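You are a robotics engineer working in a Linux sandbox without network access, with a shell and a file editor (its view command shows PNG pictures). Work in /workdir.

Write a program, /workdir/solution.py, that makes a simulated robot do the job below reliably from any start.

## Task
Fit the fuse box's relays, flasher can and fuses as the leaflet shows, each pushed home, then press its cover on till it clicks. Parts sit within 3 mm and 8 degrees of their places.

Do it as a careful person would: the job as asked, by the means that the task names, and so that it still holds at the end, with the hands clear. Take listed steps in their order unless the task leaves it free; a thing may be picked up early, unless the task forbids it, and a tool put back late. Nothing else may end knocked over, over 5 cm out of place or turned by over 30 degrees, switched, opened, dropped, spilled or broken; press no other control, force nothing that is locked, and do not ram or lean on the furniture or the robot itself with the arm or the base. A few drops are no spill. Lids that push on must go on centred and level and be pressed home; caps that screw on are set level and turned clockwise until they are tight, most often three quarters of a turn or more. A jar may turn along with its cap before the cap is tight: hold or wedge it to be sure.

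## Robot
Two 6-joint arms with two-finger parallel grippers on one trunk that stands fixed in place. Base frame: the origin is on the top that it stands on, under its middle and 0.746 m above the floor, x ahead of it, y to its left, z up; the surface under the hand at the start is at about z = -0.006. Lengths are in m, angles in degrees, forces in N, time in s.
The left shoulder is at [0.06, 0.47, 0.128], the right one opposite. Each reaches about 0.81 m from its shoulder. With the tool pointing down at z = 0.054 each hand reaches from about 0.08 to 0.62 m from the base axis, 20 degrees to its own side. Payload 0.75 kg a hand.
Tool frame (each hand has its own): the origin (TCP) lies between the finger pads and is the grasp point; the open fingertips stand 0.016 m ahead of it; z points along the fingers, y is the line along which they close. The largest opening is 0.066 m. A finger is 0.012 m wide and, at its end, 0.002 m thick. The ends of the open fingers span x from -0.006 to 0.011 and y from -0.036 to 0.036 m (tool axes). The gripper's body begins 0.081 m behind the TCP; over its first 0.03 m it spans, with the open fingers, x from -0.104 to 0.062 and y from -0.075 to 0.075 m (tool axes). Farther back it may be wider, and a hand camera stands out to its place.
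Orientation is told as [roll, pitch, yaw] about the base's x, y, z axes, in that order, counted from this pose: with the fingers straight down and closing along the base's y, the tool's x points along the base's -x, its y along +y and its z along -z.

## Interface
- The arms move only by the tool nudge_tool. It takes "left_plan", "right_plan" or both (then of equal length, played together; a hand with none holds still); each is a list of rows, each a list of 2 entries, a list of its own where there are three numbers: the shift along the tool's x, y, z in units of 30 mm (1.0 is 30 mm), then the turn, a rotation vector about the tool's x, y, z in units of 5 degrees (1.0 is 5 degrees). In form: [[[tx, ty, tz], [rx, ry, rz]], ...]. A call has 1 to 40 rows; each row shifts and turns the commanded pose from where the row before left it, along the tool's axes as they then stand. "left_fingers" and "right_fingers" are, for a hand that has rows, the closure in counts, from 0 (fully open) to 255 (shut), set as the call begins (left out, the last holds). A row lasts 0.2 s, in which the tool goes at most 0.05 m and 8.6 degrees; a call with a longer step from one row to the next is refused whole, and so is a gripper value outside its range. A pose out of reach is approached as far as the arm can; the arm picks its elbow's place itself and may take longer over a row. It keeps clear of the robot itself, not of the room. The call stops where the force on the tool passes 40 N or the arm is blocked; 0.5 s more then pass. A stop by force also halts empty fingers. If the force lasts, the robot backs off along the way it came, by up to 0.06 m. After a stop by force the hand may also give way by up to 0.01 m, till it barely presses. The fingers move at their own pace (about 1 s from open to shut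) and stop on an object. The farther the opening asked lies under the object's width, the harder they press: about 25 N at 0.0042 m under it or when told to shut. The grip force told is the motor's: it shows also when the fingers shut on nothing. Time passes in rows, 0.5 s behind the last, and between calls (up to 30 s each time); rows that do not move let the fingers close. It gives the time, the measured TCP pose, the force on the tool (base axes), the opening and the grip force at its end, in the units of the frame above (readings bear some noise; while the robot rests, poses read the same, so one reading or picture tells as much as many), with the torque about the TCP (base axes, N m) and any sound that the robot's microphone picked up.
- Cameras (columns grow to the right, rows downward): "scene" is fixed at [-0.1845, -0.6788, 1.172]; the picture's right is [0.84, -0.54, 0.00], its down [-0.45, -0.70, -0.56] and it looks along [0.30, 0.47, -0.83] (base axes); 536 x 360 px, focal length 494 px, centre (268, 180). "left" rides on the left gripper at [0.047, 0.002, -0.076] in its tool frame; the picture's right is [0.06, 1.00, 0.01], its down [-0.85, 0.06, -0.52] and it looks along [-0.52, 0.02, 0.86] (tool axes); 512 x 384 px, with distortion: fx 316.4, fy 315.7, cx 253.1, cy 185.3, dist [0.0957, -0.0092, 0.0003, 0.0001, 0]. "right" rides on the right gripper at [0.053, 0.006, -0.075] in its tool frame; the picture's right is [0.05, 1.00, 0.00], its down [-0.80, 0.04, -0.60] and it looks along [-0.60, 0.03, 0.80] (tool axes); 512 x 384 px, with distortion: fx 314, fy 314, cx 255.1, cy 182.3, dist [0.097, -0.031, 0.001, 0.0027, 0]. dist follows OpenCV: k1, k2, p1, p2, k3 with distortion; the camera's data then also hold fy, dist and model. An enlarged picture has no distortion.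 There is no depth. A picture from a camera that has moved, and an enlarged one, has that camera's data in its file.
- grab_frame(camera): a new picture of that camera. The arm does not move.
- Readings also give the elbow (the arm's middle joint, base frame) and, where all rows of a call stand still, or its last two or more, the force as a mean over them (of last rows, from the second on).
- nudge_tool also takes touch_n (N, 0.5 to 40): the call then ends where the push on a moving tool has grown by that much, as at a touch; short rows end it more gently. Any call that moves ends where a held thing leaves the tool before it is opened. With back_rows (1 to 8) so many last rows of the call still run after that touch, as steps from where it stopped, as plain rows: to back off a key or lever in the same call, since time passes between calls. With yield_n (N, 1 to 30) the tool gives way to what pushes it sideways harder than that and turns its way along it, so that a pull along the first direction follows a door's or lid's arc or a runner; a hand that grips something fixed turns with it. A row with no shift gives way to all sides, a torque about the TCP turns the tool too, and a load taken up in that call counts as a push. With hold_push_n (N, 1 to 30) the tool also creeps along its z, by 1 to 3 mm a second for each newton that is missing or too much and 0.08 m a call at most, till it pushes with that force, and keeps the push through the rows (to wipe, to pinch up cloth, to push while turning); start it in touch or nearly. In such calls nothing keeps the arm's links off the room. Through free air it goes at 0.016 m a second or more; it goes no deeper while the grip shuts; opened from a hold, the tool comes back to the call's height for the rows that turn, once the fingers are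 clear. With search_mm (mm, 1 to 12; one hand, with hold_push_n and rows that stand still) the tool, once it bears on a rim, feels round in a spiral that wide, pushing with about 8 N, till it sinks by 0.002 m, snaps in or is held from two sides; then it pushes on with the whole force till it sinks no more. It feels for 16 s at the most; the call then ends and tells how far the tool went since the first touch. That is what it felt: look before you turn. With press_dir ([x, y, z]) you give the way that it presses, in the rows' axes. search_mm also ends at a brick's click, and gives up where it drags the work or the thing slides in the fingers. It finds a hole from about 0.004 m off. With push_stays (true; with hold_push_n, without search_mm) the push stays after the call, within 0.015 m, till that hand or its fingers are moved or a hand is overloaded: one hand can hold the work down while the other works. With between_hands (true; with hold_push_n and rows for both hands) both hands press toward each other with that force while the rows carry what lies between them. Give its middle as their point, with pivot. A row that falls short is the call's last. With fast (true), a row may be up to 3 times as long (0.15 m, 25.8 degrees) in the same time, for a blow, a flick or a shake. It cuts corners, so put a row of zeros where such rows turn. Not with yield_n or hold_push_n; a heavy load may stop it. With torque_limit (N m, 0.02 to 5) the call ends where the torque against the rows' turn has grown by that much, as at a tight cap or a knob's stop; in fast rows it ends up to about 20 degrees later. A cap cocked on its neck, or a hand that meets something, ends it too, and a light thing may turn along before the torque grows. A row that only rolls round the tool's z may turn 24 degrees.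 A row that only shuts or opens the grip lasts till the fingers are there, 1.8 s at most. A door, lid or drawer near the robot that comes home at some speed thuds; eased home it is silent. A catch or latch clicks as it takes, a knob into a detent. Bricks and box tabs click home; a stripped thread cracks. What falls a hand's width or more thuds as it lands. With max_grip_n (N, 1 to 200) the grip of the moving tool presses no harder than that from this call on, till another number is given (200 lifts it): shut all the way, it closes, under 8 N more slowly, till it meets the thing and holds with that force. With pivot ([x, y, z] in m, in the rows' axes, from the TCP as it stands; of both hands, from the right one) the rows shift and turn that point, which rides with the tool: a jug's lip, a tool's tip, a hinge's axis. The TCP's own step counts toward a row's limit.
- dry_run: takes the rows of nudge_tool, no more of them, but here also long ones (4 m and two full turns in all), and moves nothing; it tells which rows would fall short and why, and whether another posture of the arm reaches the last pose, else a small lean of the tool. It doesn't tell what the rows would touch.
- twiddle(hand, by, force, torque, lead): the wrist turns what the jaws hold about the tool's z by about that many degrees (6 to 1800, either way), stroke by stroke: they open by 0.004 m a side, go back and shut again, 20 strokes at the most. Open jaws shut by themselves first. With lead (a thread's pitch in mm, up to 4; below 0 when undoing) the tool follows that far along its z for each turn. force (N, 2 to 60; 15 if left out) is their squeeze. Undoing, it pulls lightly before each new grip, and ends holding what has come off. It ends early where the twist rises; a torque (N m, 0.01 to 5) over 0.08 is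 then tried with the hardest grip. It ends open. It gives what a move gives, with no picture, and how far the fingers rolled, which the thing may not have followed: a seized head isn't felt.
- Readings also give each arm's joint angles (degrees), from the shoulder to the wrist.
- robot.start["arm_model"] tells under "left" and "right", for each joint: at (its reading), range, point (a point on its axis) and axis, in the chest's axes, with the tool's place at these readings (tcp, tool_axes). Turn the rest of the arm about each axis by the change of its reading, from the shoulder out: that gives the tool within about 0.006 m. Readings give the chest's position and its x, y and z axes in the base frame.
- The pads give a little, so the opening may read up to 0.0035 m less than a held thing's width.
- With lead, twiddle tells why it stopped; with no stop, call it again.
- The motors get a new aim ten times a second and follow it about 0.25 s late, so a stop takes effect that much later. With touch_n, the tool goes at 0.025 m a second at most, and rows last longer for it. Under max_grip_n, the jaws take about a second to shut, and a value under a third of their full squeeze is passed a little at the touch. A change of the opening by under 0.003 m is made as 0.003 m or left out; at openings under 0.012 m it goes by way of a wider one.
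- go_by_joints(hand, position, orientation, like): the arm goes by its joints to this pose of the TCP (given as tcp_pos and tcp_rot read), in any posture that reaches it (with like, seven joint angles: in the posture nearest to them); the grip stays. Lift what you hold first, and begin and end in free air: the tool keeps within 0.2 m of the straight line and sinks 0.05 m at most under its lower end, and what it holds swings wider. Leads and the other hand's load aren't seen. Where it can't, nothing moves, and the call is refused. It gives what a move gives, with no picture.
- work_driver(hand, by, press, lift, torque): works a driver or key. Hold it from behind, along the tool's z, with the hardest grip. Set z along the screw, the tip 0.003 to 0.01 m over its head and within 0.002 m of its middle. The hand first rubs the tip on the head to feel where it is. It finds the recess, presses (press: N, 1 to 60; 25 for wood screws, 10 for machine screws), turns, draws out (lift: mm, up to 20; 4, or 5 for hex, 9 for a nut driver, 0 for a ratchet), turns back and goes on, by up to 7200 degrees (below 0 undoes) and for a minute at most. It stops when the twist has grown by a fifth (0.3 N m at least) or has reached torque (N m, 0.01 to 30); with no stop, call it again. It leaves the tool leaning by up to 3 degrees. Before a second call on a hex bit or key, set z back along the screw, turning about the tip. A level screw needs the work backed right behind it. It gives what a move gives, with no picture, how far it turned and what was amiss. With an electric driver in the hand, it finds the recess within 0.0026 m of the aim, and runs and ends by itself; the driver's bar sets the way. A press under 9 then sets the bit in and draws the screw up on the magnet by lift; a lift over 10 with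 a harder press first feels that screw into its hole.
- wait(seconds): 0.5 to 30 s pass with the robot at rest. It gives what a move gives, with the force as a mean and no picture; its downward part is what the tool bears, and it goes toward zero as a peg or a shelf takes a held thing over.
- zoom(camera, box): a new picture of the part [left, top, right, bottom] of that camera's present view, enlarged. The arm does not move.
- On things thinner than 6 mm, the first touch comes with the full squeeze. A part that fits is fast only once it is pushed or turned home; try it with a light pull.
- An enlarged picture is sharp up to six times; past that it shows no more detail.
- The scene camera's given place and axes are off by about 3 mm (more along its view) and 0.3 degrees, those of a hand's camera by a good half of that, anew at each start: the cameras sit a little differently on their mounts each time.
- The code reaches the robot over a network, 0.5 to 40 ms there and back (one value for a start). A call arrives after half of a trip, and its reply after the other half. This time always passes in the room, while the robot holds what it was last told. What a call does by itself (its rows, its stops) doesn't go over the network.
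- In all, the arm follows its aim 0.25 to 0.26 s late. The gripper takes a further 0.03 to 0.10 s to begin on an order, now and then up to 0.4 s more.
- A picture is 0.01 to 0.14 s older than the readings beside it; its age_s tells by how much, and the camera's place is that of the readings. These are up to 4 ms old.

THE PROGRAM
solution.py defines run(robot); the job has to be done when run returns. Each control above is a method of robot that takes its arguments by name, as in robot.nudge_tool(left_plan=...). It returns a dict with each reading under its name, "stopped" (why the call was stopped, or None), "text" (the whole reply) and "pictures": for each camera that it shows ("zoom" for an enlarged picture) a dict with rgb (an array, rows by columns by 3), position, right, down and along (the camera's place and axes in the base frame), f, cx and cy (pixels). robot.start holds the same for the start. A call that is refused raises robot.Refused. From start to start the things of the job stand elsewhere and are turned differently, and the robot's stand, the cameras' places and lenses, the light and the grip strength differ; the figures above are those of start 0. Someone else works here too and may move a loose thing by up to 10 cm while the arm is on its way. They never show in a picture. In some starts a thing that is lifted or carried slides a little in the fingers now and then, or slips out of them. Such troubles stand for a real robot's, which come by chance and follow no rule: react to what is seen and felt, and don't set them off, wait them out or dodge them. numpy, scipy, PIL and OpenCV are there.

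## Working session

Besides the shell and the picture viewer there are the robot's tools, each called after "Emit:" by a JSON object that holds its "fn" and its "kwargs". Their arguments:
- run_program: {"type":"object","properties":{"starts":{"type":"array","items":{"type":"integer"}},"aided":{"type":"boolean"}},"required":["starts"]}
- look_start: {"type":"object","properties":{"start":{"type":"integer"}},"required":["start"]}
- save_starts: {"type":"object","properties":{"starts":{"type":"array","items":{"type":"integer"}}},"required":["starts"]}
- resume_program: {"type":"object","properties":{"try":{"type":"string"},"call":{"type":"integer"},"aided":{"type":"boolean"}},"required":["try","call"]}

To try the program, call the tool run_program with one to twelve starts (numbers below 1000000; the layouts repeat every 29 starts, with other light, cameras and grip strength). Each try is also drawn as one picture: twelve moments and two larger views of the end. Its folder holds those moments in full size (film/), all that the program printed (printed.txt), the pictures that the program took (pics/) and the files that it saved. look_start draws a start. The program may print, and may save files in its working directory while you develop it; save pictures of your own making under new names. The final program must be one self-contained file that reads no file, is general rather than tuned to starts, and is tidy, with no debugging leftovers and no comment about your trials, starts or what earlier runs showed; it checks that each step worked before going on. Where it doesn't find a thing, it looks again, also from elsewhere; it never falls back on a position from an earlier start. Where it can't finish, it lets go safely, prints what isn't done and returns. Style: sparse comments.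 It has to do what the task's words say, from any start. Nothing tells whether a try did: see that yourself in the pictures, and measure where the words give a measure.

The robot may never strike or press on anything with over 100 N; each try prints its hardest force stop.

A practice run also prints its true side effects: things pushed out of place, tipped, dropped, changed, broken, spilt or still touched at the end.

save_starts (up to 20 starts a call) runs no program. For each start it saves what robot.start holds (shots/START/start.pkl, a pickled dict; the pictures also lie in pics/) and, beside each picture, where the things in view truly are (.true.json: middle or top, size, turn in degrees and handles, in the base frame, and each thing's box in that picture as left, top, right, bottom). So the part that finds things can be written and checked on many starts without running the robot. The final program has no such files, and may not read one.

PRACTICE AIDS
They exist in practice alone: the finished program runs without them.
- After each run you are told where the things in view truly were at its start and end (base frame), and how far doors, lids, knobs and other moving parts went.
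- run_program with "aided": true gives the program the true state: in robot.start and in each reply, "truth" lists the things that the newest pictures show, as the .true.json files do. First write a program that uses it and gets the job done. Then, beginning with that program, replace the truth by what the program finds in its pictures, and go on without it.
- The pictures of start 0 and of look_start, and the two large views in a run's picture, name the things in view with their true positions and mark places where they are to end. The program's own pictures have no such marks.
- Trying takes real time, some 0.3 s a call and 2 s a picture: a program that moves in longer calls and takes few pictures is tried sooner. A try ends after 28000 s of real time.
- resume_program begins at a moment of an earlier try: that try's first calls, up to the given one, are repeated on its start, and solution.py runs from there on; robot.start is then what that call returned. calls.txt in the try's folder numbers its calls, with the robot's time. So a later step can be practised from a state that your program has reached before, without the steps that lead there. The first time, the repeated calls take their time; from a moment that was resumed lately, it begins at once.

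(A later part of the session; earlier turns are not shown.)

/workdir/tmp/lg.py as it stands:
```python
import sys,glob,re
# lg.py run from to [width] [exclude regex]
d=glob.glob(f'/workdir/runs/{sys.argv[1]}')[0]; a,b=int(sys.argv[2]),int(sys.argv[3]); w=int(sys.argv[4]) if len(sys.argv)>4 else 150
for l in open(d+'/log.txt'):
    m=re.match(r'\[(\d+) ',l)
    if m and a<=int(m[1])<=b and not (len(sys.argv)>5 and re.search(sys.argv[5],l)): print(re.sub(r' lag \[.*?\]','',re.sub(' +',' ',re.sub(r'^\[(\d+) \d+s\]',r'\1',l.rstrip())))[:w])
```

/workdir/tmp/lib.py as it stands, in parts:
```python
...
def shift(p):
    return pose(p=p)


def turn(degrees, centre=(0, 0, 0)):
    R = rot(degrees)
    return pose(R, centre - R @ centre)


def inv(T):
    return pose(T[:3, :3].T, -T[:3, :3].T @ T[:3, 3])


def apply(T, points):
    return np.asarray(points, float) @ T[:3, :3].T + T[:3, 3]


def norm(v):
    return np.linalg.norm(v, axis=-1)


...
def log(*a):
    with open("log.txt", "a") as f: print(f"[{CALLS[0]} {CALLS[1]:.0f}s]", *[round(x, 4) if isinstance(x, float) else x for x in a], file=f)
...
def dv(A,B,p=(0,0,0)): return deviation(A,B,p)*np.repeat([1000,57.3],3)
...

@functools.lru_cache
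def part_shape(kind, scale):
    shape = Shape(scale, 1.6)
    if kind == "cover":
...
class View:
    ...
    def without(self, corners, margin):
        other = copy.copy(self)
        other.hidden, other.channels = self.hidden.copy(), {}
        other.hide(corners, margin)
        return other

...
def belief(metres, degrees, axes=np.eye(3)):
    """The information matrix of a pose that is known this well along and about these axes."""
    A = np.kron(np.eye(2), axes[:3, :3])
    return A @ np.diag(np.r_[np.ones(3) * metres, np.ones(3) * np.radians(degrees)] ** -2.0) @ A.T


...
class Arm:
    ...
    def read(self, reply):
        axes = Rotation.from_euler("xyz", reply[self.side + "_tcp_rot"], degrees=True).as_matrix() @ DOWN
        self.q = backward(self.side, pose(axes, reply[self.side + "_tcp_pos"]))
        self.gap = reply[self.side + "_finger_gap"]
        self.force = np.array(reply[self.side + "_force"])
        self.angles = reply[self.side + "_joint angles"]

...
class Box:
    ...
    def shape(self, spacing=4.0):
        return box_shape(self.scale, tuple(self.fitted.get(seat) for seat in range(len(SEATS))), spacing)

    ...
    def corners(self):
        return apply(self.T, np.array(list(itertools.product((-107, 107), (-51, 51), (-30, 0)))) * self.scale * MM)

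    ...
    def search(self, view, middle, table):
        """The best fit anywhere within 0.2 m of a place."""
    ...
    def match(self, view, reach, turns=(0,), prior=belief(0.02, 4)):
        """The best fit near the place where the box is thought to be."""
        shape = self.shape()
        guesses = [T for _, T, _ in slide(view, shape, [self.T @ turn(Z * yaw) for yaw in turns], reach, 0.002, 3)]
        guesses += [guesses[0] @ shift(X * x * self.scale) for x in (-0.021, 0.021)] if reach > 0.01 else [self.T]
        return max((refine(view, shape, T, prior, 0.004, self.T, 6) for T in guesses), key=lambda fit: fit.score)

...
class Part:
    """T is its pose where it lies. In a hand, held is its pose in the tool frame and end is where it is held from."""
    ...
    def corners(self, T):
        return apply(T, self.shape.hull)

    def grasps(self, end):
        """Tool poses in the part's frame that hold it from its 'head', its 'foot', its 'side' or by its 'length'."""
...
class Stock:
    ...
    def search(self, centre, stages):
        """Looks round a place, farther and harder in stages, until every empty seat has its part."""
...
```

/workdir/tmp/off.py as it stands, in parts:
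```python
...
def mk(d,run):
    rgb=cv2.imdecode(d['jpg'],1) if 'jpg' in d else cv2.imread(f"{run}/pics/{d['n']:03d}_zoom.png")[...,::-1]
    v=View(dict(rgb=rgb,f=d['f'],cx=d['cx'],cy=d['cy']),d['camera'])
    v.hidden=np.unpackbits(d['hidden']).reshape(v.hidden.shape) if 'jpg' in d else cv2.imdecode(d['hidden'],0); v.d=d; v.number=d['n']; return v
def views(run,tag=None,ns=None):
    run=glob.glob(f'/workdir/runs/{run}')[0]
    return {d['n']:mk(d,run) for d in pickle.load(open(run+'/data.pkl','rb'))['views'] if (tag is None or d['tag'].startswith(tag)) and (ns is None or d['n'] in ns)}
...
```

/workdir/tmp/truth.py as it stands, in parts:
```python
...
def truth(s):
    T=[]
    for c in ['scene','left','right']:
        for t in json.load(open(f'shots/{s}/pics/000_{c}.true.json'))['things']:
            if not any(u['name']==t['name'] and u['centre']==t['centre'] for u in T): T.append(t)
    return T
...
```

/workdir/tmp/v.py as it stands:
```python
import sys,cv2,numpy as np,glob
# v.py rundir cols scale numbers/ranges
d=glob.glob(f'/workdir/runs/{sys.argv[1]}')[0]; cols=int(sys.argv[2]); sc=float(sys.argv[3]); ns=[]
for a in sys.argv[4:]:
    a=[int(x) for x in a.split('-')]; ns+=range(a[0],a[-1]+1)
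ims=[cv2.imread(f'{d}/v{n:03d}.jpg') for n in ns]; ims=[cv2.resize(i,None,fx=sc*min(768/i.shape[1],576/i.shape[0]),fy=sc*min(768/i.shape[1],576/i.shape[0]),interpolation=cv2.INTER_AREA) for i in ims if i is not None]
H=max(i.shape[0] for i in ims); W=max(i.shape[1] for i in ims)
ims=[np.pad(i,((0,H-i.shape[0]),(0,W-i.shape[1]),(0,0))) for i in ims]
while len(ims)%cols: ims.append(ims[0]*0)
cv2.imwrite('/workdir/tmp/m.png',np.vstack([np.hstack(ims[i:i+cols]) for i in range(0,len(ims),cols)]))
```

View /workdir/tmp/m.png

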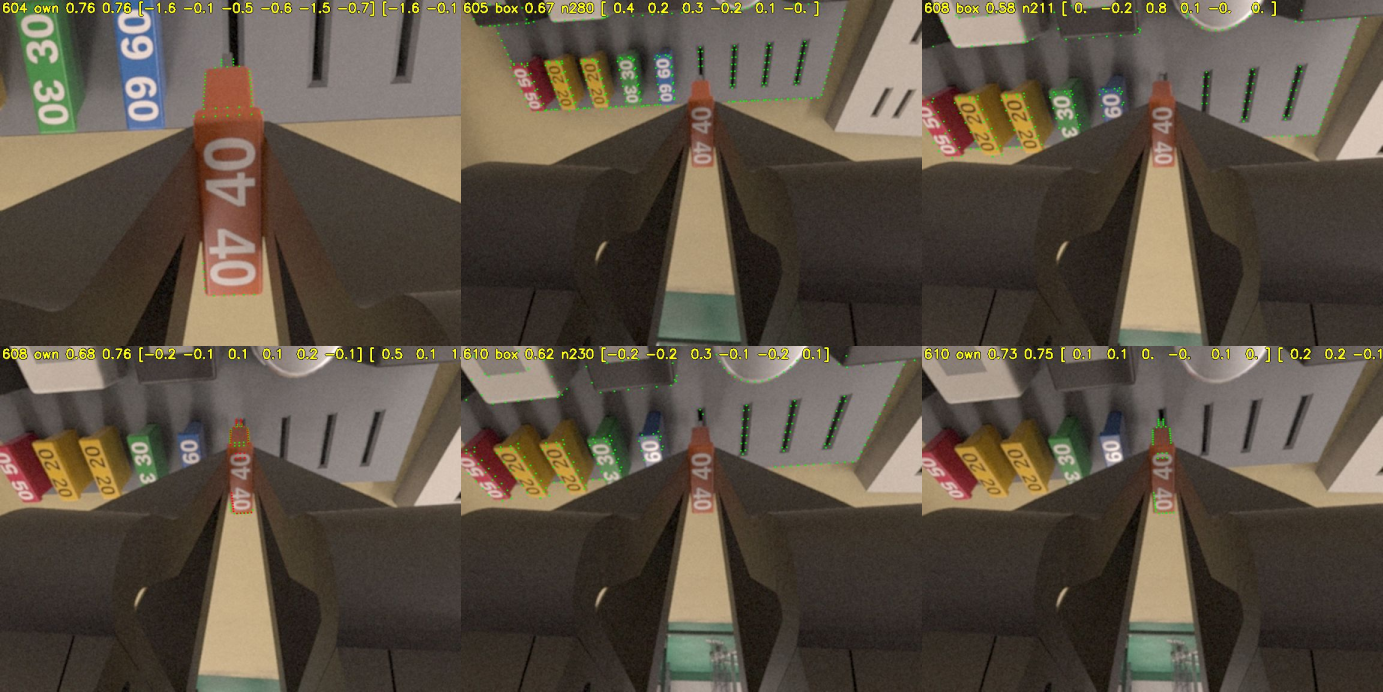

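```bash
cd /workdir && cat > tmp/own.py <<'E'
import pickle,sys,glob,re,numpy as np
np.set_printoptions(suppress=True,precision=1,linewidth=200)
for run in sorted(glob.glob('runs/'+sys.argv[1])):
    D=pickle.load(open(run+'/data.pkl','rb')); V={v['n']:v for v in D['views']}
    tl=[]
    L=open(run+'/log.txt').read().splitlines()
    for i,l in enumerate(L):
        m=re.match(r'\[(\d+) .*(v\d+) \d+ own (\S+) (\S+) (.*)',l)
        if m:
            v=V[int(m[1])]; tip=v['tool'][:3,3]
            T=[t for t in v['truth'] or [] if 'centre' in t and re.search('fuse$|relay|can|cover',t['name'])]
            if not T: continue
            t=min(T,key=lambda t:np.linalg.norm(np.array(t['centre'])-tip))
            if float(m[4])>float(m[3])+0.05: print(run[5:],m[1],m[2],v['tag'],t['name'],'tilt',t.get('tilt'),m[3],m[4],re.sub(' +',' ',m[5]))
            if 'trim' in L[i+1]: tl.append(t['name'].split()[-1][0]+str(t.get('tilt',0)))
    print(run,' '.join(tl))
E
python tmp/own.py '020*'; python tmp/own.py '019*'
```

```text
020_start0 854 v358 insert green fuse tilt 1 0.66 0.75 [-0.1 -0. 0.2 -0.1 1.3 0.2] [-0.5 0.2 1.3 0.3 1.9 -0.9]
020_start0 922 v373 insert orange fuse tilt 4 0.73 0.80 [ 0.2 -0.1 -0.2 -0.1 -0.1 -0.1] [ 1.8 -0.1 -1.2 0.3 2.5 -0.1]
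020_start0 981 v390 insert fuse box cover tilt 1 0.80 0.86 [-0.4 0.1 3.2 -0.2 -0.2 0.1] [-0.3 -0.1 3.1 0.1 -0.2 0.2]
runs/020_start0 r0 r2 r1 r1 c2 f1 f1 f1 f1 f1 f2 f1 f1 f4 f5 f5 f5 f5 f4
020_start10 278 v116 hand black relay tilt 90 0.63 0.70 [-0.8 0.3 -0.5 0.8 2.8 -1.1] [ 0.3 0.2 -0.4 0.5 -0.6 -0.7]
020_start10 497 v173 insert yellow fuse tilt 1 0.62 0.69 [-0.2 0. 0.1 0.1 0.7 -0.1] [-1.7 -0.1 5.4 0.2 -0. -0.3]
020_start10 608 v202 insert orange fuse tilt 2 0.68 0.76 [-0.2 -0.1 0.1 0.1 0.2 -0.1] [ 0.5 0.1 1.4 0.7 12.1 -1.4]
020_start10 624 v206 insert orange fuse tilt 10 0.50 0.65 [-0.5 0. -0.1 0.2 1. 0.1] [-1.2 0.1 -1. 2.3 2.4 -0.9]
020_start10 878 v347 insert orange fuse tilt 10 0.41 0.53 [ 0.5 -0.3 0.1 -0. -0.5 -0.4] [ 3.2 -0.9 -2.7 2.4 3.6 -1.6]
020_start10 880 v349 insert orange fuse tilt 13 0.37 0.52 [-0.1 0.1 0.1 -0. -0.1 0.1] [ -2.4 0.6 -1.7 -1.4 -16.3 -0.9]
020_start10 882 v351 insert orange fuse tilt 7 0.46 0.57 [-0.2 -0. 0.2 0.1 -1.2 -0. ] [-1.6 -2.4 -0.9 0.6 3.7 -0.5]
020_start10 918 v360 insert green fuse tilt 1 0.70 0.76 [-0.1 -0. 0.1 0. -0.2 0. ] [-0.5 0.1 0.8 0.3 -0.3 -1.1]
020_start10 1244 v557 hand yellow fuse tilt 45 0.65 0.79 [ 0.8 0. -1.3 0.2 -2.9 -0. ] [-0.7 0. -0.9 -0.3 5.3 -0.3]
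020_start10 1258 v563 insert yellow fuse tilt 3 0.50 0.65 [ 0. 0.1 0.1 -0.4 0.1 0. ] [-0. -1. 0.2 2. 0.1 -0.7]
020_start10 1270 v565 insert yellow fuse tilt 0 0.65 0.72 [-0.4 0.1 -0.1 0. 1.5 0.1] [ 0.5 0.1 -1.7 -0.1 5.3 0.7]
020_start10 1482 v683 insert yellow fuse tilt 0 0.52 0.65 [ 0.4 -0.2 0. 0.1 -0.1 -0.3] [ -2.3 -0.6 0.6 -2.9 -16.3 1.6]
020_start10 2108 v1035 insert yellow fuse tilt 9 0.44 0.70 [ 0.9 -0. -0.7 -0.3 1.1 0.8] [ 2.5 0.1 5.1 -0.1 7.6 0.2]
runs/020_start10 r1 r0 r0 r0 c0 f1 f1 f1 f1 f1 f10 f7 f1 f3 f1 f1 f2
020_start22 166 v060 insert white relay tilt 0 0.57 0.66 [-0.4 0.1 -0.1 -0.3 -1.2 0.1] [-0.3 0.1 0.1 -0.3 0.4 -0. ]
020_start22 280 v087 hand flasher can tilt 45 0.56 0.68 [-0.3 0. 0.5 1. 2.8 -0.4] [-0.1 0.1 -0.5 1.2 -0.1 -0.5]
020_start22 334 v102 insert red fuse tilt 2 0.68 0.77 [-0.1 -0. 0.2 0.2 0.6 -0.1] [-0.7 0.2 0.6 0.1 -2.8 -0.8]
020_start22 382 v116 insert yellow fuse tilt 1 0.56 0.64 [-0.2 0. 0. 0.1 -0.2 -0.1] [ 2.2 0.7 1.3 -0.6 5.3 -1.4]
020_start22 384 v118 insert yellow fuse tilt 4 0.59 0.73 [ 0. -0. 0.1 0.2 0.3 -0.2] [-4.1 0.2 4.8 -0.7 -4.8 -0.7]
020_start22 400 v122 insert yellow fuse tilt 2 0.43 0.61 [-0.7 -0.1 -0.3 -0.2 0.6 -0.2] [ 0.3 -0.1 -6.3 0.2 0.5 -0.3]
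020_start22 452 v133 insert yellow fuse tilt 1 0.60 0.67 [-0.1 -0.1 0.1 -0.2 -0.6 0.2] [-0.6 -0.4 1. -0.1 -1.1 1.2]
runs/020_start22 r0 r0 r0 r1 c1 f1 f0 f1 f1 f1 f1 f1 f1 f1
020_start4 580 v180 insert orange fuse tilt 2 0.69 0.75 [-0. 0. 0.1 -0.1 0.6 0.1] [-0.2 -0.2 -0.2 0.5 -2.3 0.7]
020_start4 652 v195 insert yellow fuse tilt 0 0.50 0.63 [-1.7 -0. 0. 0.4 1.4 -0.1] [-1.7 -0.2 -2.9 0.3 0.6 1. ]
runs/020_start4 r1 r0 r1 r0 r0 c0 f1 f1 f2 f1 f1 f2 f2 f2 f1 c0
runs/020_start7 r0 r0 r0 c1 c2 f1 f1 f1 f1 f1 f1 f1 f1 c0
020_start8 388 v122 insert yellow fuse tilt 0 0.66 0.73 [-0.1 0. 0.2 0.1 0. -0.2] [-0.7 0.2 0.5 -0.4 -3.2 -0.6]
020_start8 390 v124 insert yellow fuse tilt 3 0.65 0.71 [ 0. 0. 0. -0.2 0.1 0. ] [ 0.1 0.5 0.2 -0.1 0.3 -2.1]
runs/020_start8 r1 r1 r1 r1 c1 f0 f3 f1 f1 f2 f1 f1 f1 f1 c1
019_start3 108 v059 hand black relay tilt 36 0.77 0.85 [ 0.1 -0.1 2.7 -0.2 4. -0.1] [ 0. -0.1 2.2 0. 1. -0.1]
019_start3 513 v258 insert red fuse tilt 0 0.59 0.69 [-0.2 -0. -0.2 -0.2 -0.1 0.2] [ 0.8 0.3 -1.8 -1.4 1.9 0.5]
019_start3 585 v279 insert yellow fuse tilt 1 0.40 0.65 [-2.3 0. -0.2 -0.6 -3.7 1.1] [3.9 0. 0.1 0.1 1.7 1.3]
019_start3 589 v282 insert yellow fuse tilt 2 0.69 0.75 [-0.1 -0. 0.1 0.1 0.9 -0. ] [-1.6 -0.1 2.2 0.4 -0.4 -0.7]
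019_start3 605 v286 insert yellow fuse tilt 0 0.55 0.70 [ 0.3 -0.1 -0. 0.2 0.9 -0.2] [ 0.9 -0.8 -2.4 2.3 0.2 0.6]
019_start3 652 v299 insert green fuse tilt 0 0.60 0.69 [-0.6 -0. -0.3 0.2 -0.6 -0.1] [-0.7 -0.1 -0.7 1.6 -1.7 -0.8]
019_start3 680 v307 insert blue fuse tilt 1 0.55 0.63 [ 2.9 0.2 1. -0.6 6.2 0.4] [ 2.2 -0.5 0.5 -0.1 -1.2 2.4]
019_start3 700 v312 insert blue fuse tilt 0 0.58 0.68 [-0.4 -0.2 -0.5 -0.1 0.4 0.2] [ 0.5 -0.5 0.8 0.4 3.5 0.9]
019_start3 754 v327 insert orange fuse tilt 0 0.63 0.72 [-0.1 -0.2 -0. 0.2 1.8 -0.2] [-0.4 -0.5 -2.1 1.8 -0.5 -0.3]
019_start3 786 v338 insert green fuse tilt 3 0.53 0.66 [ 0.3 -0. -0.1 -0.1 1.1 -0.2] [-0.8 -0.7 1.1 2.4 0.5 -1.5]
019_start3 842 v353 insert yellow fuse tilt 0 0.60 0.70 [ 0.3 -0.1 0.1 -0. 1. -0.1] [ 0. -0.4 -2.6 1.6 -2. -0.2]
019_start3 889 v366 insert orange fuse tilt 0 0.61 0.71 [-0.1 -0.1 -0.3 0.2 -0.7 -0.3] [-0. -0.4 -1.1 1.6 -1.8 -0.5]
runs/019_start3 r0 r1 r0 r0 c1 f1 f1 f1 f1 f1 f1 f1 f3 f1 f1 c0
019_start4 423 v198 hand flasher can tilt 46 0.58 0.67 [0.2 0. 0.9 0.5 3.1 0.1] [ 0.3 0.1 0.1 0. -0.1 -0.2]
019_start4 614 v248 insert red fuse tilt 1 0.58 0.70 [ 0. 0. -0. -0.1 0.3 0.1] [ -1.3 -0. 0.4 -1.1 -17.3 1.1]
019_start4 659 v261 insert yellow fuse tilt 0 0.54 0.61 [-0.1 0. -0.3 -0.1 0.3 0.1] [ -0.2 -0.1 -0.9 -1.9 -15.5 2.9]
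019_start4 745 v278 insert yellow fuse tilt 2 0.61 0.67 [-0. 0. -0.2 -0.2 -0.8 0. ] [ -0.6 -0.7 1.1 3.3 -16.6 -2.3]
019_start4 791 v291 insert green fuse tilt 0 0.57 0.69 [-0.1 0.1 -0.1 -0.1 -1.5 0.3] [ 0.3 0.4 -0.8 -1.2 -1.6 0.8]
019_start4 836 v304 insert blue fuse tilt 2 0.61 0.70 [-0.2 0.1 -0.1 -0.3 -0.2 -0.1] [-0.3 0.6 -0.1 -2.8 -0.5 0.8]
019_start4 883 v317 insert orange fuse tilt 2 0.60 0.66 [ 0.7 -0. 0.2 0.2 0.9 -0. ] [ -0.6 -0.7 0.9 3.5 -15.5 -1.8]
019_start4 1015 v352 insert orange fuse tilt 1 0.67 0.73 [-0.1 0. 0.1 -0.4 1.2 0.3] [-0. -0.2 0.3 -0.7 1.7 1.5]
019_start4 1045 v359 insert green fuse tilt 8 0.50 0.59 [-2. 0.3 0.6 -1.6 0.5 -0.3] [-3.5 -0. -1.4 -1. 0.1 0.5]
019_start4 1065 v368 hand green fuse tilt 94 0.48 0.57 [-0.6 -0.2 0.9 -1.2 -1.3 1.4] [ 2.1 0.4 -1. 0.7 9.2 -0.4]
019_start4 1211 v410 insert yellow fuse tilt 2 0.37 0.81 [ 0.6 -0.5 0.2 1.4 -0.4 -1. ] [ -3.5 -0.1 -4.5 0. -14.7 -0.4]
runs/019_start4 r1 r0 r1 r0 f0 f0 f2 f1 f2 f1 f2 f1
```

```bash
cd /workdir && cat src/h_leaflet.py | sed -n 1,101p; grep -h " hue " runs/020_start10/log.txt | grep fuse | sed 's/  */ /g' | cut -c1-130; grep -h "leaflet\|legend" runs/020_start10/log.txt | cut -c1-600
```

```text
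# ---------------------------------------------------------------- the leaflet

SHEET, PLAN, PLAN_SCALE = np.array([210, 149.5, 0]), np.array([151.5, -83, 0]), 0.42
LEAN = 60


def rectangle(shape, middle, half, **marks):
    for out, along in ((X * half[0], Y * half[1]), (Y * half[1], X * half[0])):
        for sign in (-1, 1):
            shape.edge(middle + sign * out - along, middle + sign * out + along, Z, Z, **marks)


def sheet_shape():
    shape = Shape(1, 10)
    rectangle(shape, 0, SHEET)
    rectangle(shape, PLAN, np.array([107, 51]) * PLAN_SCALE, spacing=3)
    for x in (-101, 0, 101):
        shape.edge((x, -142, 0), (x, 118, 0), Z, Z, spacing=15)
    shape.edge((-202, -12, 0), (202, -12, 0), Z, Z, spacing=15)
    return shape.done(np.zeros(3))


def plan_shape():
    """The finished box as the leaflet draws it from above."""
    shape = Shape(PLAN_SCALE, 4)
    rectangle(shape, 0, (107, 51), spacing=8)
    rectangle(shape, 0, (35, 7))
    for x, y in SEATS[5:]:
        rectangle(shape, np.array([x, y, 0]), (4.5, 14.6))
    return shape.done(np.zeros(3))


def find_sheet(view, spot):
    shape, guesses = sheet_shape(), []
    for yaw in range(-35, 36, 5):
        plane = pose(rot(Z * (yaw - 90)) @ rot(X * LEAN), spot)
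        poses = [shift((spot - view.camera[:3, 3]) * (k - 1)) @ plane for k in np.geomspace(0.65, 1.4, 24)]
        guesses += slide(view.facing(plane, (0.55, 0.3), 600), shape, poses, 0.33, 0.005, 2)
    guesses = sorted(guesses, key=lambda guess: -guess[0])[:5]
    return max((refine(view, shape, T, belief(0.05, [2, 2, 5]), 0.006) for _, T, _ in guesses), key=lambda fit: fit.score)


def mean_colour(view, points):
    uv = view.project(points)
    seen = view.shows(uv)
    return np.median(sample(view.rgb, uv)[seen], axis=0) if seen.mean() > 0.6 else None


def hue(rgb):
    """Hue (degrees) and saturation of a colour."""
    return cv2.cvtColor(np.float32([[rgb]]), cv2.COLOR_RGB2HSV)[0, 0, :2]


def read_plan(view, T):
    """The kind and colour of the part in each seat; None if the drawing can't be read."""
    def colour(middle, offsets):
        points = np.add(middle, list(offsets))
        return mean_colour(view, apply(T, np.c_[points, 0 * points[:, 0]] * PLAN_SCALE * MM))

    ring = [(s * r * a, s * r * b) for s in (-1, 1) for r in (10, 11, 12) for a, b in ((1, 0), (0, 1))]
    paper = colour((0, 0), itertools.product(range(-90, 91, 15), (-62, 62)))
    deck = colour((0, 0), itertools.product((-85, -70, -55, 55, 70, 85), (-3, 0, 3)))
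    sides = [colour(seat, ring) for seat in SEATS[:5]]
    corners = [colour(seat, itertools.product((-12.3, -11.7, 11.7, 12.3), repeat=2)) for seat in SEATS[:5]]
    fuses = [colour(seat, itertools.product((-1.5, 0, 1.5), range(-10, 11, 2))) for seat in SEATS[5:]]
    if any(c is None for c in [paper, deck] + sides + corners + fuses) or min(hue(c / paper)[1] for c in fuses) < 0.25:
        return None
    plan = []
    for side, corner in zip(sides, corners):
        light = side.sum() > deck.sum()
        plan.append(("can" if light and 2 * corner.sum() < (side + deck).sum() else "relay", side / paper))
    return plan + [("fuse", c / paper) for c in fuses]


def read_leaflet(room, arms):
    for y in (-0.15, -0.3, 0.0, 0.15, -0.22, -0.08, -0.42, 0.3):
        arm, spot = arms[y < 0.1], np.array([0.63, y, room.table + 0.12])
        if not room.visit(arm, spot, (0.48, 0.43, 0.38), sight_lines((52, 60), (-15, 0, 15)), -0.15):
            continue
        view = arm.look()
        sheet, eye = find_sheet(view, spot), view.camera[:3, 3]
        show(view, [(sheet_shape(), sheet.T)], f"sheet {sheet.score:.2f}")  #dbg
        if sheet.score < 0.65:
            continue
        scale = (room.table - eye[2]) / (apply(sheet.T, -Y * SHEET * MM)[2] - eye[2])
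        frame = pose(sheet.T, eye + scale * (sheet.T[:3, 3] - eye))
        middle = apply(frame, PLAN * scale * MM)
        for arm, headings in itertools.product((arm, arm.other), ((-10, 0, 10), (-30, 30))):
            if room.visit(arm, middle, (0.4, 0.45, 0.35), sight_lines((45, 55), headings), -0.2):
                view = arm.look(middle, 0.055)
                eye = view.camera[:3, 3]
                fit = track(view, plan_shape(), pose(frame, eye + (middle - eye) / scale), belief(0.015, 3), 0.015)
                show(view, [(plan_shape(), fit.T)], f"plan {fit.score:.2f}")  #dbg
                plan = read_plan(view, fit.T) if fit.score > 0.65 else None
                if plan:
                    room.leaflet = frame @ shift(-Z * 0.06), SHEET * scale * MM + Z * 0.06
                    log("plan", [(k[0], *(hue(c) * [1, 100]).astype(int).tolist(), int(c.max() * 100)) for k, c in plan])  #dbg
                    return plan
    raise Trouble("the leaflet couldn't be read")


[45 91s] v022 45 fuse 0.77 [142.14 98.54 -2.73] hue 218 0.50 <blue fuse 7>
[46 91s] v023 46 fuse 0.82 [163.2 -56.85 -1.42] hue 353 0.51 <red fuse 8>
[47 91s] v024 47 fuse 0.76 [253.78 0.59 -2.33] hue 40 0.74 <yellow fuse 6>
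[48 91s] v025 48 fuse 0.70 [ 110.39 -136.58 -2.56] hue 40 0.73 <yellow fuse 7>
[49 91s] v026 49 fuse 0.73 [393.08 37. -1.89] hue 16 0.72 <orange fuse 7>
[61 112s] v032 61 fuse 0.68 [398.39 126.31 -2.63] hue 41 0.78 <yellow fuse 5>
[62 112s] v033 62 fuse 0.70 [410.51 193.53 -2.76] hue 122 0.43 <green fuse 6>
[73 125s] v038 73 fuse 0.75 [189.03 178.08 -2.38] hue 121 0.44 <green fuse 2>
[74 125s] v039 74 fuse 0.71 [236.73 230.82 -1.35] hue 18 0.67 <orange fuse 3>
[694 938s] v228 694 fuse 0.63 [ 282.96 -147.19 9.97] hue 16 0.87 <blue fuse 3>
[719 970s] v243 719 fuse 0.71 [ 274.14 -150.42 26.38] hue 216 0.35 <blue fuse 6>
[1012 1344s] v398 1012 fuse 0.76 [398.89 127.17 -2.11] hue 36 0.80 <yellow fuse 5>
[1022 1355s] v404 1022 fuse 0.69 [ 273.86 -149.55 28.2 ] hue 219 0.55 <blue fuse 7>
[1194 1575s] v529 1194 fuse 0.73 [265.9 292.97 28.45] hue 133 0.09 <>
[1214 1610s] v544 1214 fuse 0.73 [262.3 296.22 25.53] hue 131 0.49 <>
[1309 1733s] v570 1309 fuse 0.67 [ 279.42 -189.81 24.95] hue 111 0.38 <green fuse 10>
[1317 1745s] v576 1317 fuse 0.71 [ 290.71 -227.49 28.05] hue 38 0.55 <yellow fuse 8>
[1520 1996s] v687 1520 fuse 0.72 [ 287.33 -231.6 28.12] hue 38 0.69 <yellow fuse 8>
[1530 2003s] v695 1530 fuse 0.68 [ 284.85 -231.25 23.16] hue 35 0.60 <yellow fuse 10>
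[1539 2013s] v703 1539 fuse 0.76 [ 278.1 -193.26 26.28] hue 114 0.43 <green fuse 8>
[1751 2249s] v831 1751 fuse 0.65 [ 270.7 -145.82 25.01] hue 17 0.77 <orange fuse 6>
[1770 2271s] v846 1770 fuse 0.66 [ 265.75 -118.38 32. ] hue 34 0.30 <yellow fuse 2>
[1775 2276s] v850 1775 fuse 0.78 [ 278.79 -249.57 9.56] hue 37 0.49 <yellow fuse 20>
[1791 2300s] v859 1791 fuse 0.68 [ 274.31 -196.74 24.04] hue 113 0.34 <green fuse 10>
[1814 2326s] v877 1814 fuse 0.72 [ 300.44 -249.04 8.09] hue 37 0.61 <yellow fuse 17>
[2097 2672s] v1032 2097 fuse 0.66 [ 272.41 -238.64 50.33] hue 37 0.80 <yellow fuse 21>
```

```bash
cd /workdir && grep -h "] plan \[" runs/0{19,20}*/log.txt | sed "s/[(),']//g" | cut -c1-220; python tmp/lg.py 020_start10 886 1015 150 'id |none|box 0|push|trim|lowered' | head -50
```

```text
[41 89s] plan [r 205 5 33 r 67 3 84 r 225 6 33 c 190 2 82 r 211 6 34 f 2 59 78 f 48 68 84 f 48 68 84 f 138 47 62 f 219 56 74 f 26 67 87 f 137 48 64 f 48 70 87 f 26 66 88]
[40 88s] plan [r 224 4 33 r 69 3 85 r 234 4 33 c 197 2 81 r 234 4 33 f 1 59 81 f 48 70 86 f 48 70 86 f 136 49 64 f 219 55 75 f 25 67 88 f 135 48 65 f 48 71 87 f 26 68 88]
[40 86s] plan [r 240 1 34 r 55 3 86 r 260 3 34 c 220 1 81 r 270 2 34 f 347 55 79 f 43 59 88 f 42 59 89 f 124 43 66 f 214 51 70 f 17 55 88 f 123 43 67 f 42 60 89 f 18 55 89]
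[40 87s] plan [r 235 4 33 r 57 4 86 r 270 3 33 c 200 1 80 r 271 2 32 f 12 61 75 f 52 62 82 f 52 62 83 f 145 42 63 f 224 49 73 f 31 65 84 f 144 42 63 f 53 62 83 f 32 66 84]
[40 91s] plan [r 248 3 34 r 55 3 85 r 228 4 35 c 204 1 80 r 228 1 34 f 345 55 77 f 41 57 87 f 41 57 87 f 124 42 64 f 212 50 68 f 15 52 87 f 123 42 65 f 41 56 89 f 15 52 88]
[40 94s] plan [r 247 4 33 r 72 3 86 r 238 4 33 c 195 2 81 r 227 4 33 f 1 59 81 f 48 70 86 f 49 70 86 f 135 48 64 f 220 55 75 f 25 67 88 f 135 48 65 f 48 70 87 f 26 68 89]
[60 127s] plan [r 255 3 33 r 52 3 84 r 250 5 33 c 203 2 82 r 257 4 34 f 344 57 75 f 41 59 84 f 41 58 85 f 122 43 63 f 212 52 68 f 14 53 87 f 121 42 66 f 40 58 90 f 15 53 89]
[40 88s] plan [r 236 5 33 r 78 3 86 r 235 4 33 c 198 2 81 r 230 7 33 f 358 57 80 f 48 68 86 f 47 68 86 f 135 49 64 f 217 56 75 f 24 67 88 f 137 50 63 f 47 69 85 f 24 66 87]
886 STOPPED right stopped in row 5 (right hand): the force on the tool passed its limit at 40 N (the readings are from after the stop); the commanded 
886 SETBACK stopped in row 5 (right hand): the force on the tool passed its limit at 40 N (the readings are from after the stop)
890 === SEAT 11 fuse checkpoint 890
890 plan left side 1.2 0.0 [ 1. -0. 0.] [0. 0. 1.] [189.03 178.08 -2.38] {('l', 'head'): (4.0, 'foot'), ('r', 'head'): (0.0, None)}
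891 regain [ 0.01 0.01 0. 0.01 -0.24 0.01] [-0. 0.62 0.08 -0.03 0.17 -0.08] [-0.01 -0.01 -0. -0.01 0.24 -0.01]
894 v352 894 pre 0.78 0.78 [-1. 0.1 -1.2 -0.7 1.1 -0.2] -1.2
896 v353 896 pre 0.81 0.83 [-0.9 -0.1 -0.8 -0.8 0. -0. ] -0.7
898 in left err [-0.69 -0.11 0.99 -0.14 0.06 0.07] F [-2. 0.5 7.7] gap 0.0357
899 grip side 0.0246 0.0262
901 meet head 1.5242 [0.26 0. 0.11] [ -57.33 11.06 107.88 -50.36 29.03 -112.03] [ 57.26 8.88 110.16 50.11 28.06 -157.82] 0.0138
904 v354 904 own 0.74 0.74 [-0.3 0.1 -0.5 -0.2 1.6 -0.2] [-0.3 0.1 -0.6 -0.3 1.6 -0.2]
906 v355 906 taker 0.70 [-1.8 -0.9 0.3 -0.4 -0.3 0.3]
907 in right err [ 0.88 0.71 -0.05 0.26 -0.12 -0.09] F [-3.2 -3.3 1. ] gap 0.0244
908 grip head 0.0072 0.0064
911 v356 911 giver 0.71 0.68 [ 2.7 0.3 0.6 1.3 0.2 -0.2]
914 v357 914 own 0.73 0.72 [-0.6 0.2 0.6 -0.4 0.6 -0.9] [-0.6 -0. 0.6 -0.5 0.5 0.1]
917 low [0. 0.] right err [-0.34 -0.87 -0.98 -0.35 0.08 -0.17] F [0.5 1.1 2.3] gap 0.0072
918 v360 918 own 0.70 0.76 [-0.1 -0. 0.1 0. -0.2 0. ] [-0.5 0.1 0.8 0.3 -0.3 -1.1]
923 SOUND snap
927 === SEAT 12 fuse checkpoint 927
927 search [ 0.29 -0.14] 1 0 {'fuse'}
1012 v398 1012 fuse 0.76 [398.89 127.17 -2.11] hue 36 0.80 <yellow fuse 5>
```

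```bash
cd /workdir && for r in runs/019* runs/020*; do echo -n "$r: "; grep -h " hue " $r/log.txt | grep "fuse 0" | awk -F'[][ ]' '$2<400' | sed -E 's/.*hue ([0-9]+) .*<([a-z]?).*/\2\1/' | sort | tr '\n' ' '; echo; done; for r in runs/020*; do echo -n "$r: "; grep -h " hue " $r/log.txt | grep "relay 0" | awk -F'[][ ]' '$2<400' | sed -E 's/.*hue ([0-9]+) ([0-9.]+) .*<([a-z]?).*/\3\2/;s/.*hue ([0-9]+) ([0-9.]+) <([a-z]?).*/\3\2/' | sort | tr '\n' ' '; echo; done
```

```text
runs/019_start3: [45 95s] v021 45 fuse 0.70 [209.12  61.01  -5.71] hue 50 0.65 [46 95s] v022 46 fuse 0.79 [181.01 -90.67  -4.86] hue 49 0.71 [57 105s] v030 57 fuse 0.75 [141.41  56.56  -3.45] hue 225 0.45 [58 105s] v031 58 fuse 0.70 [276.96 339.    -4.83] hue 7 0.41 [59 105s] v032 59 fuse 0.72 [369.06 280.41  -6.42] hue 48 0.66 [60 105s] v033 60 fuse 0.72 [116.46  11.96  -5.17] hue 128 0.39 [61 105s] v034 61 fuse 0.81 [458.89  97.22  -7.37] hue 26 0.57 [62 105s] v035 62 fuse 0.75 [434.81 158.98  -4.03] hue 26 0.59 [63 105s] v036 63 fuse 0.72 [204.99  53.75  -5.81] hue 47 0.63 [76 125s] v043 76 fuse 0.67 [515.51 151.25  -4.52] hue 133 0.40 
runs/019_start4: [119 154s] v077 119 fuse 0.73 [282.18 242.44  -6.44] hue 6 0.70 [134 173s] v086 134 fuse 0.79 [375.56  76.15  -6.3 ] hue 227 0.53 [135 173s] v087 135 fuse 0.76 [361.56 140.35  -6.4 ] hue 43 0.70 [197 243s] v118 197 fuse 0.66 [379.02  80.01  -9.9 ] hue 223 0.46 [198 243s] v119 198 fuse 0.83 [149.44 173.47 -16.17] hue 24 0.50 [215 258s] v134 215 fuse 0.80 [ 111.19 -148.6   -17.62] hue 44 0.66 [226 268s] v142 226 fuse 0.72 [387.18  74.27 -16.5 ] hue 225 0.42 [227 268s] v143 227 fuse 0.78 [150.19 266.71  -9.47] hue 131 0.40 [44 95s] v021 44 fuse 0.72 [381.25  78.5   -7.54] hue 225 0.39 [45 95s] v022 45 fuse 0.78 [ 119.73 -155.77   -6.43] hue 46 0.66 [47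 95s] v024 47 fuse 0.72 [134.5   93.25  -6.17] hue 25 0.54 [61 106s] v035 61 fuse 0.70 [285.36 240.09  -9.04] hue 3 0.46 [62 106s] v036 62 fuse 0.61 [370.9  228.93  -4.49] hue 43 0.61 [63 106s] v037 63 fuse 0.61 [134.49  94.03  -3.21] hue 22 0.53 [64 106s] v038 64 fuse 0.56 [152.19 158.69  -8.38] hue 22 0.50 [65 106s] v039 65 fuse 0.72 [363.98 138.27  -8.98] hue 39 0.76 [66 106s] v040 66 fuse 0.74 [364.   138.26  -8.94] hue 39 0.76 [76 123s] v045 76 fuse 0.78 [376.81  76.39  -6.47] hue 223 0.45 [77 123s] v046 77 fuse 0.75 [494.12 132.08  -7.15] hue 130 0.41 [78 123s] v047 78 fuse 0.74 [284.04 245.06  -7.56] hue 4 0.39 [79 123s] v048 79 fuse 0.75 [362.84 141.31  -7.3 ] hue 45 0.66 [90 132s] v057 90 fuse 0.77 [ 113.01 -153.73   -8.65] hue 41 0.73 [97 139s] v061 97 fuse 0.72 [286.32 239.34  -9.12] hue 3 0.44 
runs/020_start0: b216 g125 g127 o26 o26 r4 y47 y49 y49 
runs/020_start10: b218 g121 g122 o16 o18 r353 y40 y40 y41 
runs/020_start22: b218 g127 g128 o22 o22 r357 y43 y44 y44 
runs/020_start4: b225 g128 g130 o22 o24 o25 r3 y39 y41 y43 y46 
runs/020_start7: b225 g127 g129 o25 o25 r6 y43 y44 y45 
runs/020_start8: b219 g129 g130 o17 o18 r351 y41 y42 y42 
runs/020_start0: b0.23 b0.25 b0.26 b0.27 w1.06 
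runs/020_start10: b0.15 b0.19 b0.22 w0.96 
runs/020_start22: b0.20 b0.21 b0.26 w0.89 
runs/020_start4: b0.22 b0.26 b0.29 w0.89 
runs/020_start7: b0.12 b0.17 b0.17 w0.78 
runs/020_start8: b0.28 b0.29 b0.30 w0.82 
```

```bash
cd /workdir && ls shots | tr '\n' ' '; ls shots/1/pics; cat > tmp/hues.py <<'E'
import glob,json,cv2,numpy as np,collections
H=collections.defaultdict(lambda: collections.defaultdict(list))
for f in glob.glob('shots/*/pics/*.true.json'):
    if 'scene' in f: continue
    T=json.load(open(f)); T=T if isinstance(T,list) else T.get('things',T)
    im=cv2.imread(f.replace('.true.json','.png'))
    for t in T:
        if t['name'].endswith('fuse') and 'box' in t:
            l,u,r,b=[int(round(x)) for x in t['box']]
            if l<0 or u<0 or r>=im.shape[1] or b>=im.shape[0]: continue
            w,h=r-l,b-u; p=im[u+h//3:b-h//3+1,l+w//3:r-w//3+1].reshape(-1,3).astype(np.float32)
            hsv=cv2.cvtColor(p[None]/255,cv2.COLOR_BGR2HSV)[0]; k=np.argsort(-hsv[:,1]*hsv[:,2])[:len(p)//3+1]
            c=cv2.cvtColor(p[k].mean(0)[None,None]/255,cv2.COLOR_BGR2HSV)[0,0]
            if c[1]>0.45 and c[2]>0.35: H[t['name']][f.split('/')[1]].append((c[0]+60)%360-60)
for n,d in H.items(): print(n,sorted(int(np.median(v)) for v in d.values()))
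E
python tmp/hues.py
```

```text
0 1 10 11 12 13 14 15 16 17 18 19 2 20 21 22 23 24 25 26 27 28 29 3 30 4 5 58 6 7 8 9 000_left.json
000_left.png
000_left.true.json
000_right.json
000_right.png
000_right.true.json
000_scene.json
000_scene.png
000_scene.true.json
orange fuse [12, 16, 17, 17, 18, 20, 21, 21, 21, 23, 24, 25, 25, 25, 26, 26, 28, 28, 28, 29, 30]
yellow fuse [37, 37, 39, 41, 41, 42, 43, 43, 43, 43, 44, 44, 44, 45, 45, 45, 46, 47, 47, 47, 48, 48, 48, 49, 52, 52, 54]
green fuse [80, 114, 118, 120, 127, 127, 128, 128, 128, 128, 130, 131, 132, 132, 133, 133, 134, 134, 134, 135, 136, 137, 139, 139]
blue fuse [214, 215, 216, 220, 220, 221, 221, 221, 222, 222, 223, 223, 224, 226]
red fuse [-5, -5, -4, -2, -1, 0, 2, 2, 3, 4, 6, 10, 11, 12]
```

```bash
cd /workdir && python tmp/lg.py 020_start0 950 985 150 'id |none|push|trim|lowered' | head -30; grep -A14 -m1 "SEAT 14" runs/020_start22/log.txt | sed 's/  */ /g' | cut -c1-120;  for s in 4 7 8; do grep -A24 -m1 "SEAT 14" runs/020_start$s/log.txt | grep "box 0" | sed 's/  */ /g' | cut -c1-120; done
```

```text
952 SOUND snap
956 === SEAT 14 cover checkpoint 956
956 plan right head 0.0 0.0 [ 0. 0. -1.] [-1. 0. 0.] [ 409.71 -119.89 47.43] {('l', 'head'): (4.0, 'foot'), ('r', 'head'): (0.0, None)}
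958 v384 958 pre 0.90 0.00 [-1.1 1.1 -1.7 -0.7 -0.5 -0.2] -1.8
960 v385 960 pre 0.90 0.00 [ 0.3 0.1 -1.7 0.1 -0. -0. ] -1.4
962 in right err [ 0.34 0.16 -0.63 -0.05 0.05 -0.27] F [0.7 1.1 1.5] gap 0.0227
963 grip head 0.0126 0.0132
967 v386 967 own 0.86 0.86 [-0.6 -0.5 -0.5 0.5 -0.3 -0. ] [-0.6 -0.5 -0.5 0.5 -0.3 -0. ]
968 v387 968 box 0.53 n156 [ 0.7 0. -1.2 -0. 0. 1. ]
970 low [0. 0.] right err [-1.19 -0.07 0.16 -0.11 0.02 0.12] F [0.1 1.2 1.1] gap 0.0126
971 v388 971 box 0.42 n141 [ 0. 0.8 0.7 0. -0.1 -0.5]
971 SETBACK the box isn't where it stood
975 === SEAT 14 cover checkpoint 975
978 v389 978 find box 0.83
981 v390 981 own 0.80 0.86 [-0.4 0.1 3.2 -0.2 -0.2 0.1] [-0.3 -0.1 3.1 0.1 -0.2 0.2]
982 v391 982 box 0.51 n159 [-0.6 -0.3 -1.1 0. 0. 0.6]
982 SETBACK the box isn't where it stood
[684 913s] === SEAT 14 cover checkpoint 684
[684 913s] plan left head 0.0 0.0 [ 0. 0. -1.] [-1. 0. 0.] [405.61 59.39 42.29] {('l', 'head'): (0.0, None), ('r', 'head
[687 921s] v188 687 pre 0.90 0.00 [ 0.4 -1.1 0.3 0.3 -0. 0.4] -0.9
[689 922s] v189 689 pre 0.91 0.00 [-0.4 0.2 -0.8 0.2 0. -0. ] -1.1
[691 925s] in left err [-0.83 -0.63 0.07 0.04 0.09 0.19] F [ 0.9 -0.7 2. ] lag [-0.01 -1.36 1.34 0.06 -0.92 0.38] gap 0.
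[692 926s] grip head 0.013 0.0135
[696 934s] v190 696 own 0.85 0.85 [ 0.4 -0.4 -0. 0.4 0. -0.1] [ 0.4 -0.4 -0. 0.5 0. -0.1]
[697 934s] v191 697 box 0.61 n133 [-1.6 -2.7 -0.5 0. 0.1 0.6]
[699 937s] low [0. 0.] left err [ 0.78 -0.58 1.93 -0.31 -0.21 -0.14] F [-0.4 -1.1 1.1] lag [-0.11 -1.4 1.19 -0.12 -0.56 
[700 937s] v192 700 box 0.47 n118 [ 0.4 -0.1 -0. 0. 0.1 0.7]
[700 937s] SETBACK the box isn't where it stood
[704 942s] === SEAT 14 cover checkpoint 704
[707 947s] v193 707 find box 0.84
[710 954s] v194 710 own 0.86 0.86 [-0.1 0.1 0. -0.1 -0. 0.1] [-0.1 0.1 0. -0.1 -0. 0.1]
[711 954s] v195 711 box 0.61 n135 [ 0. -0.2 -0.6 0. 0.1 0.4]
[717 985s] v211 717 box 0.69 n139 [ 0.6 -0.5 -0. -0. 0. 0.2]
[720 988s] v212 720 box 0.64 n119 [-0.2 -0.2 1. 0.1 0.1 -0.1]
[658 916s] v189 658 box 0.68 n131 [-0.4 0. 0.1 -0. 0.1 0. ]
[661 920s] v190 661 box 0.59 n102 [-0.1 0.1 0.6 -0. 0. -0.4]
[671 952s] v191 671 box 0.63 n153 [-0.5 -1.1 0.5 0. 0.1 0.4]
[674 955s] v192 674 box 0.56 n153 [-0.3 -0.2 0.6 -0. 0.1 -0.4]
```

```bash
cd /workdir && python tmp/v.py 020_start0 2 0.9 387,388 || python tmp/v.py 020_start0 2 0.9 387-388; for r in runs/020*; do grep -h " box 0" $r/log.txt | grep -v find | awk '{print $6}' | sort | head -12 | tr '\n' ' '; echo; done
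```

```text
0.00 0.00 0.00 0.00 0.00 0.00 0.00 0.00 0.00 0.00 0.00 0.00 
0.00 0.00 0.00 0.00 0.00 0.00 0.00 0.00 0.00 0.00 0.00 0.00 
0.45 0.45 0.45 0.46 0.46 0.46 0.47 0.48 0.49 0.58 0.60 0.60 
0.64 0.66 0.66 0.67 0.67 0.68 0.69 0.70 0.70 0.70 0.71 0.71 
0.59 0.66 0.68 0.68 0.68 0.69 0.69 0.69 0.69 0.70 0.72 0.72 
0.00 0.56 0.62 0.63 0.67 0.67 0.67 0.68 0.69 0.69 0.70 0.70 Traceback (most recent call last):
  File "/workdir/tmp/v.py", line 5, in <module>
    a=[int(x) for x in a.split('-')]; ns+=range(a[0],a[-1]+1)
       ~~~^^^
ValueError: invalid literal for int() with base 10: '387,388'
```

View /workdir/tmp/m.png

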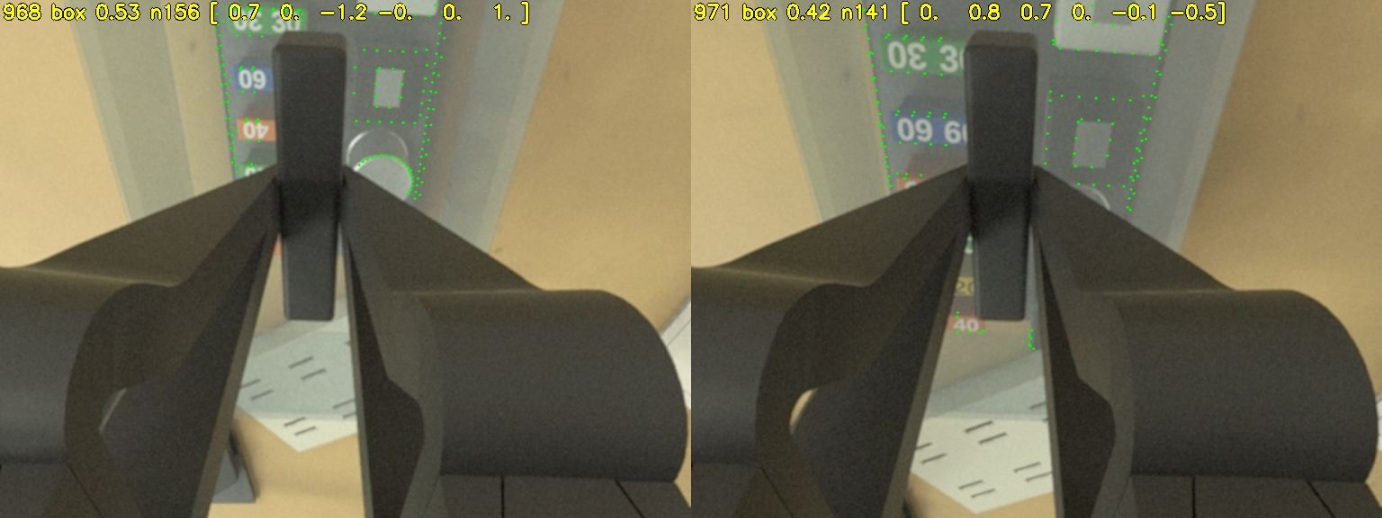

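```bash
cd /workdir && cat tmp/off.py && cat > tmp/c1.py <<'E'
exec(open('/workdir/tmp/off.py').read())
for run,ns,cp in (('020_start0',(968,971),956),('020_start22',(697,700),684),('020_start8',(671,674),None)):
    cps=sorted(glob.glob(f'runs/{run}/cp*.pkl'),key=lambda p:int(p.split('cp')[-1][:-4]))
    S=pickle.load(open(f'runs/{run}/cp{cp}.pkl' if cp else cps[-1],'rb'))
    for d,view in views(run,None,ns):
        box=Box(); box.__dict__.update(S['box']); T0=box.T
        cover=Part('cover',box.scale); held=inv(cover.grasps('head')[0])
        v=view.without(apply(d['tool']@held,cover.shape.corners[0]),0.003); out=[]
        for dx,dy,yaw in ((0,0,0),(.04,0,0),(-.04,0,0),(.06,0,0),(0,.04,0),(0,-.04,0),(.015,.015,10),(0,0,12),(0.02,0,0),(0,0.014,0)):
            box.T=T0@shift((dx,dy,0))@turn(Z*yaw)
            fit=box.match(v,0.025 if d['n']==ns[0] else 0.008,(-2,0,2),belief([0.003,0.003,0.001],[0.2,0.2,1.5]))
            out.append(f"{fit.score:.2f}/{norm(dv(fit.T,T0)[:3]):.0f}")
        print(run,d['n'],*out)
E
python tmp/c1.py
```

```text
exec(open('/workdir/tmp/lib.py').read()); exec(open('/workdir/tmp/dbg.py').read())
def mk(d,run):
    rgb=cv2.imdecode(d['jpg'],1) if 'jpg' in d else cv2.imread(f"{run}/pics/{d['n']:03d}_zoom.png")[...,::-1]
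    v=View(dict(rgb=rgb,f=d['f'],cx=d['cx'],cy=d['cy']),d['camera'])
    v.hidden=np.unpackbits(d['hidden']).reshape(v.hidden.shape) if 'jpg' in d else cv2.imdecode(d['hidden'],0); v.d=d; v.number=d['n']; return v
def views(run,tag=None,ns=None):
    run=glob.glob(f'/workdir/runs/{run}')[0]
    return {d['n']:mk(d,run) for d in pickle.load(open(run+'/data.pkl','rb'))['views'] if (tag is None or d['tag'].startswith(tag)) and (ns is None or d['n'] in ns)}
def log(*a): print(*a)
s_=open('/workdir/tmp/g2.py').read(); exec(s_[s_.index('def tune'):s_.index('def box(')])[ WARN:0@0.489] global loadsave.cpp:275 findDecoder imread_('/workdir/runs/020_start0/pics/971_zoom.png'): can't open/read file: check file path/integrity
Traceback (most recent call last):
  File "/workdir/tmp/c1.py", line 5, in <module>
    for d,view in views(run,None,ns):
                  ~~~~~^^^^^^^^^^^^^
  File "<string>", line 8, in views
  File "<string>", line 3, in mk
TypeError: 'NoneType' object is not subscriptable
```

```bash
cd /workdir && ls runs/020_start0/pics | sort -n | tail -3; ls runs/020_start0/pics | wc -l;  ls runs/020_start10/pics | wc -l; sed -i 's/for d,view in views(run,None,ns):/for d,view in [(v.d,v) for v in views(run,None,ns).values()]:/; s/(968,971)/(968,)/' tmp/c1.py; python tmp/c1.py; df -h /workdir | tail -1; du -sh runs
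```

```text
1163_zoom.png
1166_zoom.json
1166_zoom.png
856
2154
020_start0 968 0.23/17 0.12/39 0.21/44 0.16/61 0.15/30 0.13/36 0.25/23 0.24/17 0.17/26 0.20/19
/dev/vda        252G  3.4G   78G   5% /
2.0G	runs[ WARN:0@2.893] global loadsave.cpp:275 findDecoder imread_('/workdir/runs/020_start22/pics/697_zoom.png'): can't open/read file: check file path/integrity
Traceback (most recent call last):
  File "/workdir/tmp/c1.py", line 5, in <module>
    for d,view in [(v.d,v) for v in views(run,None,ns).values()]:
                                    ~~~~~^^^^^^^^^^^^^
  File "<string>", line 8, in views
  File "<string>", line 3, in mk
TypeError: 'NoneType' object is not subscriptable
```

```bash
cd /workdir && python - <<'E'
s=open('tmp/off.py').read()
s=s.replace('''cv2.imread(f"{run}/pics/{d['n']:03d}_zoom.png")''','''cv2.imread(zooms(run)[d['k']-1])''').replace("def mk(d,run):","@functools.lru_cache\ndef zooms(run): return sorted(glob.glob(run+'/pics/*_zoom.png'),key=lambda p:int(p.split('/')[-1].split('_')[0]))\ndef mk(d,run):")
open('tmp/off.py','w').write(s)
E
sed -i 's/(968,)/(968,971)/' tmp/c1.py; python tmp/c1.py
```

```text
020_start0 968 0.53/1 0.44/40 0.41/39 0.36/60 0.20/48 0.28/48 0.26/4 0.31/6 0.53/2 0.53/1
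020_start0 971 0.42/1 0.35/37 0.40/39 0.27/57 0.19/43 0.20/46 0.21/17 0.24/4 0.31/20 0.28/9
020_start22 697 0.62/3 0.53/23 0.53/37 0.55/44 0.21/49 0.20/49 0.59/3 0.37/21 0.60/3 0.62/3
020_start22 700 0.48/3 0.37/40 0.43/37 0.31/61 0.24/46 0.17/34 0.18/25 0.28/2 0.36/23 0.26/8
020_start8 671 0.62/1 0.45/41 0.53/39 0.41/34 0.25/47 0.27/49 0.30/4 0.32/3 0.62/1 0.62/1
020_start8 674 0.55/2 0.37/42 0.46/40 0.32/65 0.20/36 0.21/36 0.26/19 0.24/4 0.37/22 0.33/10
```

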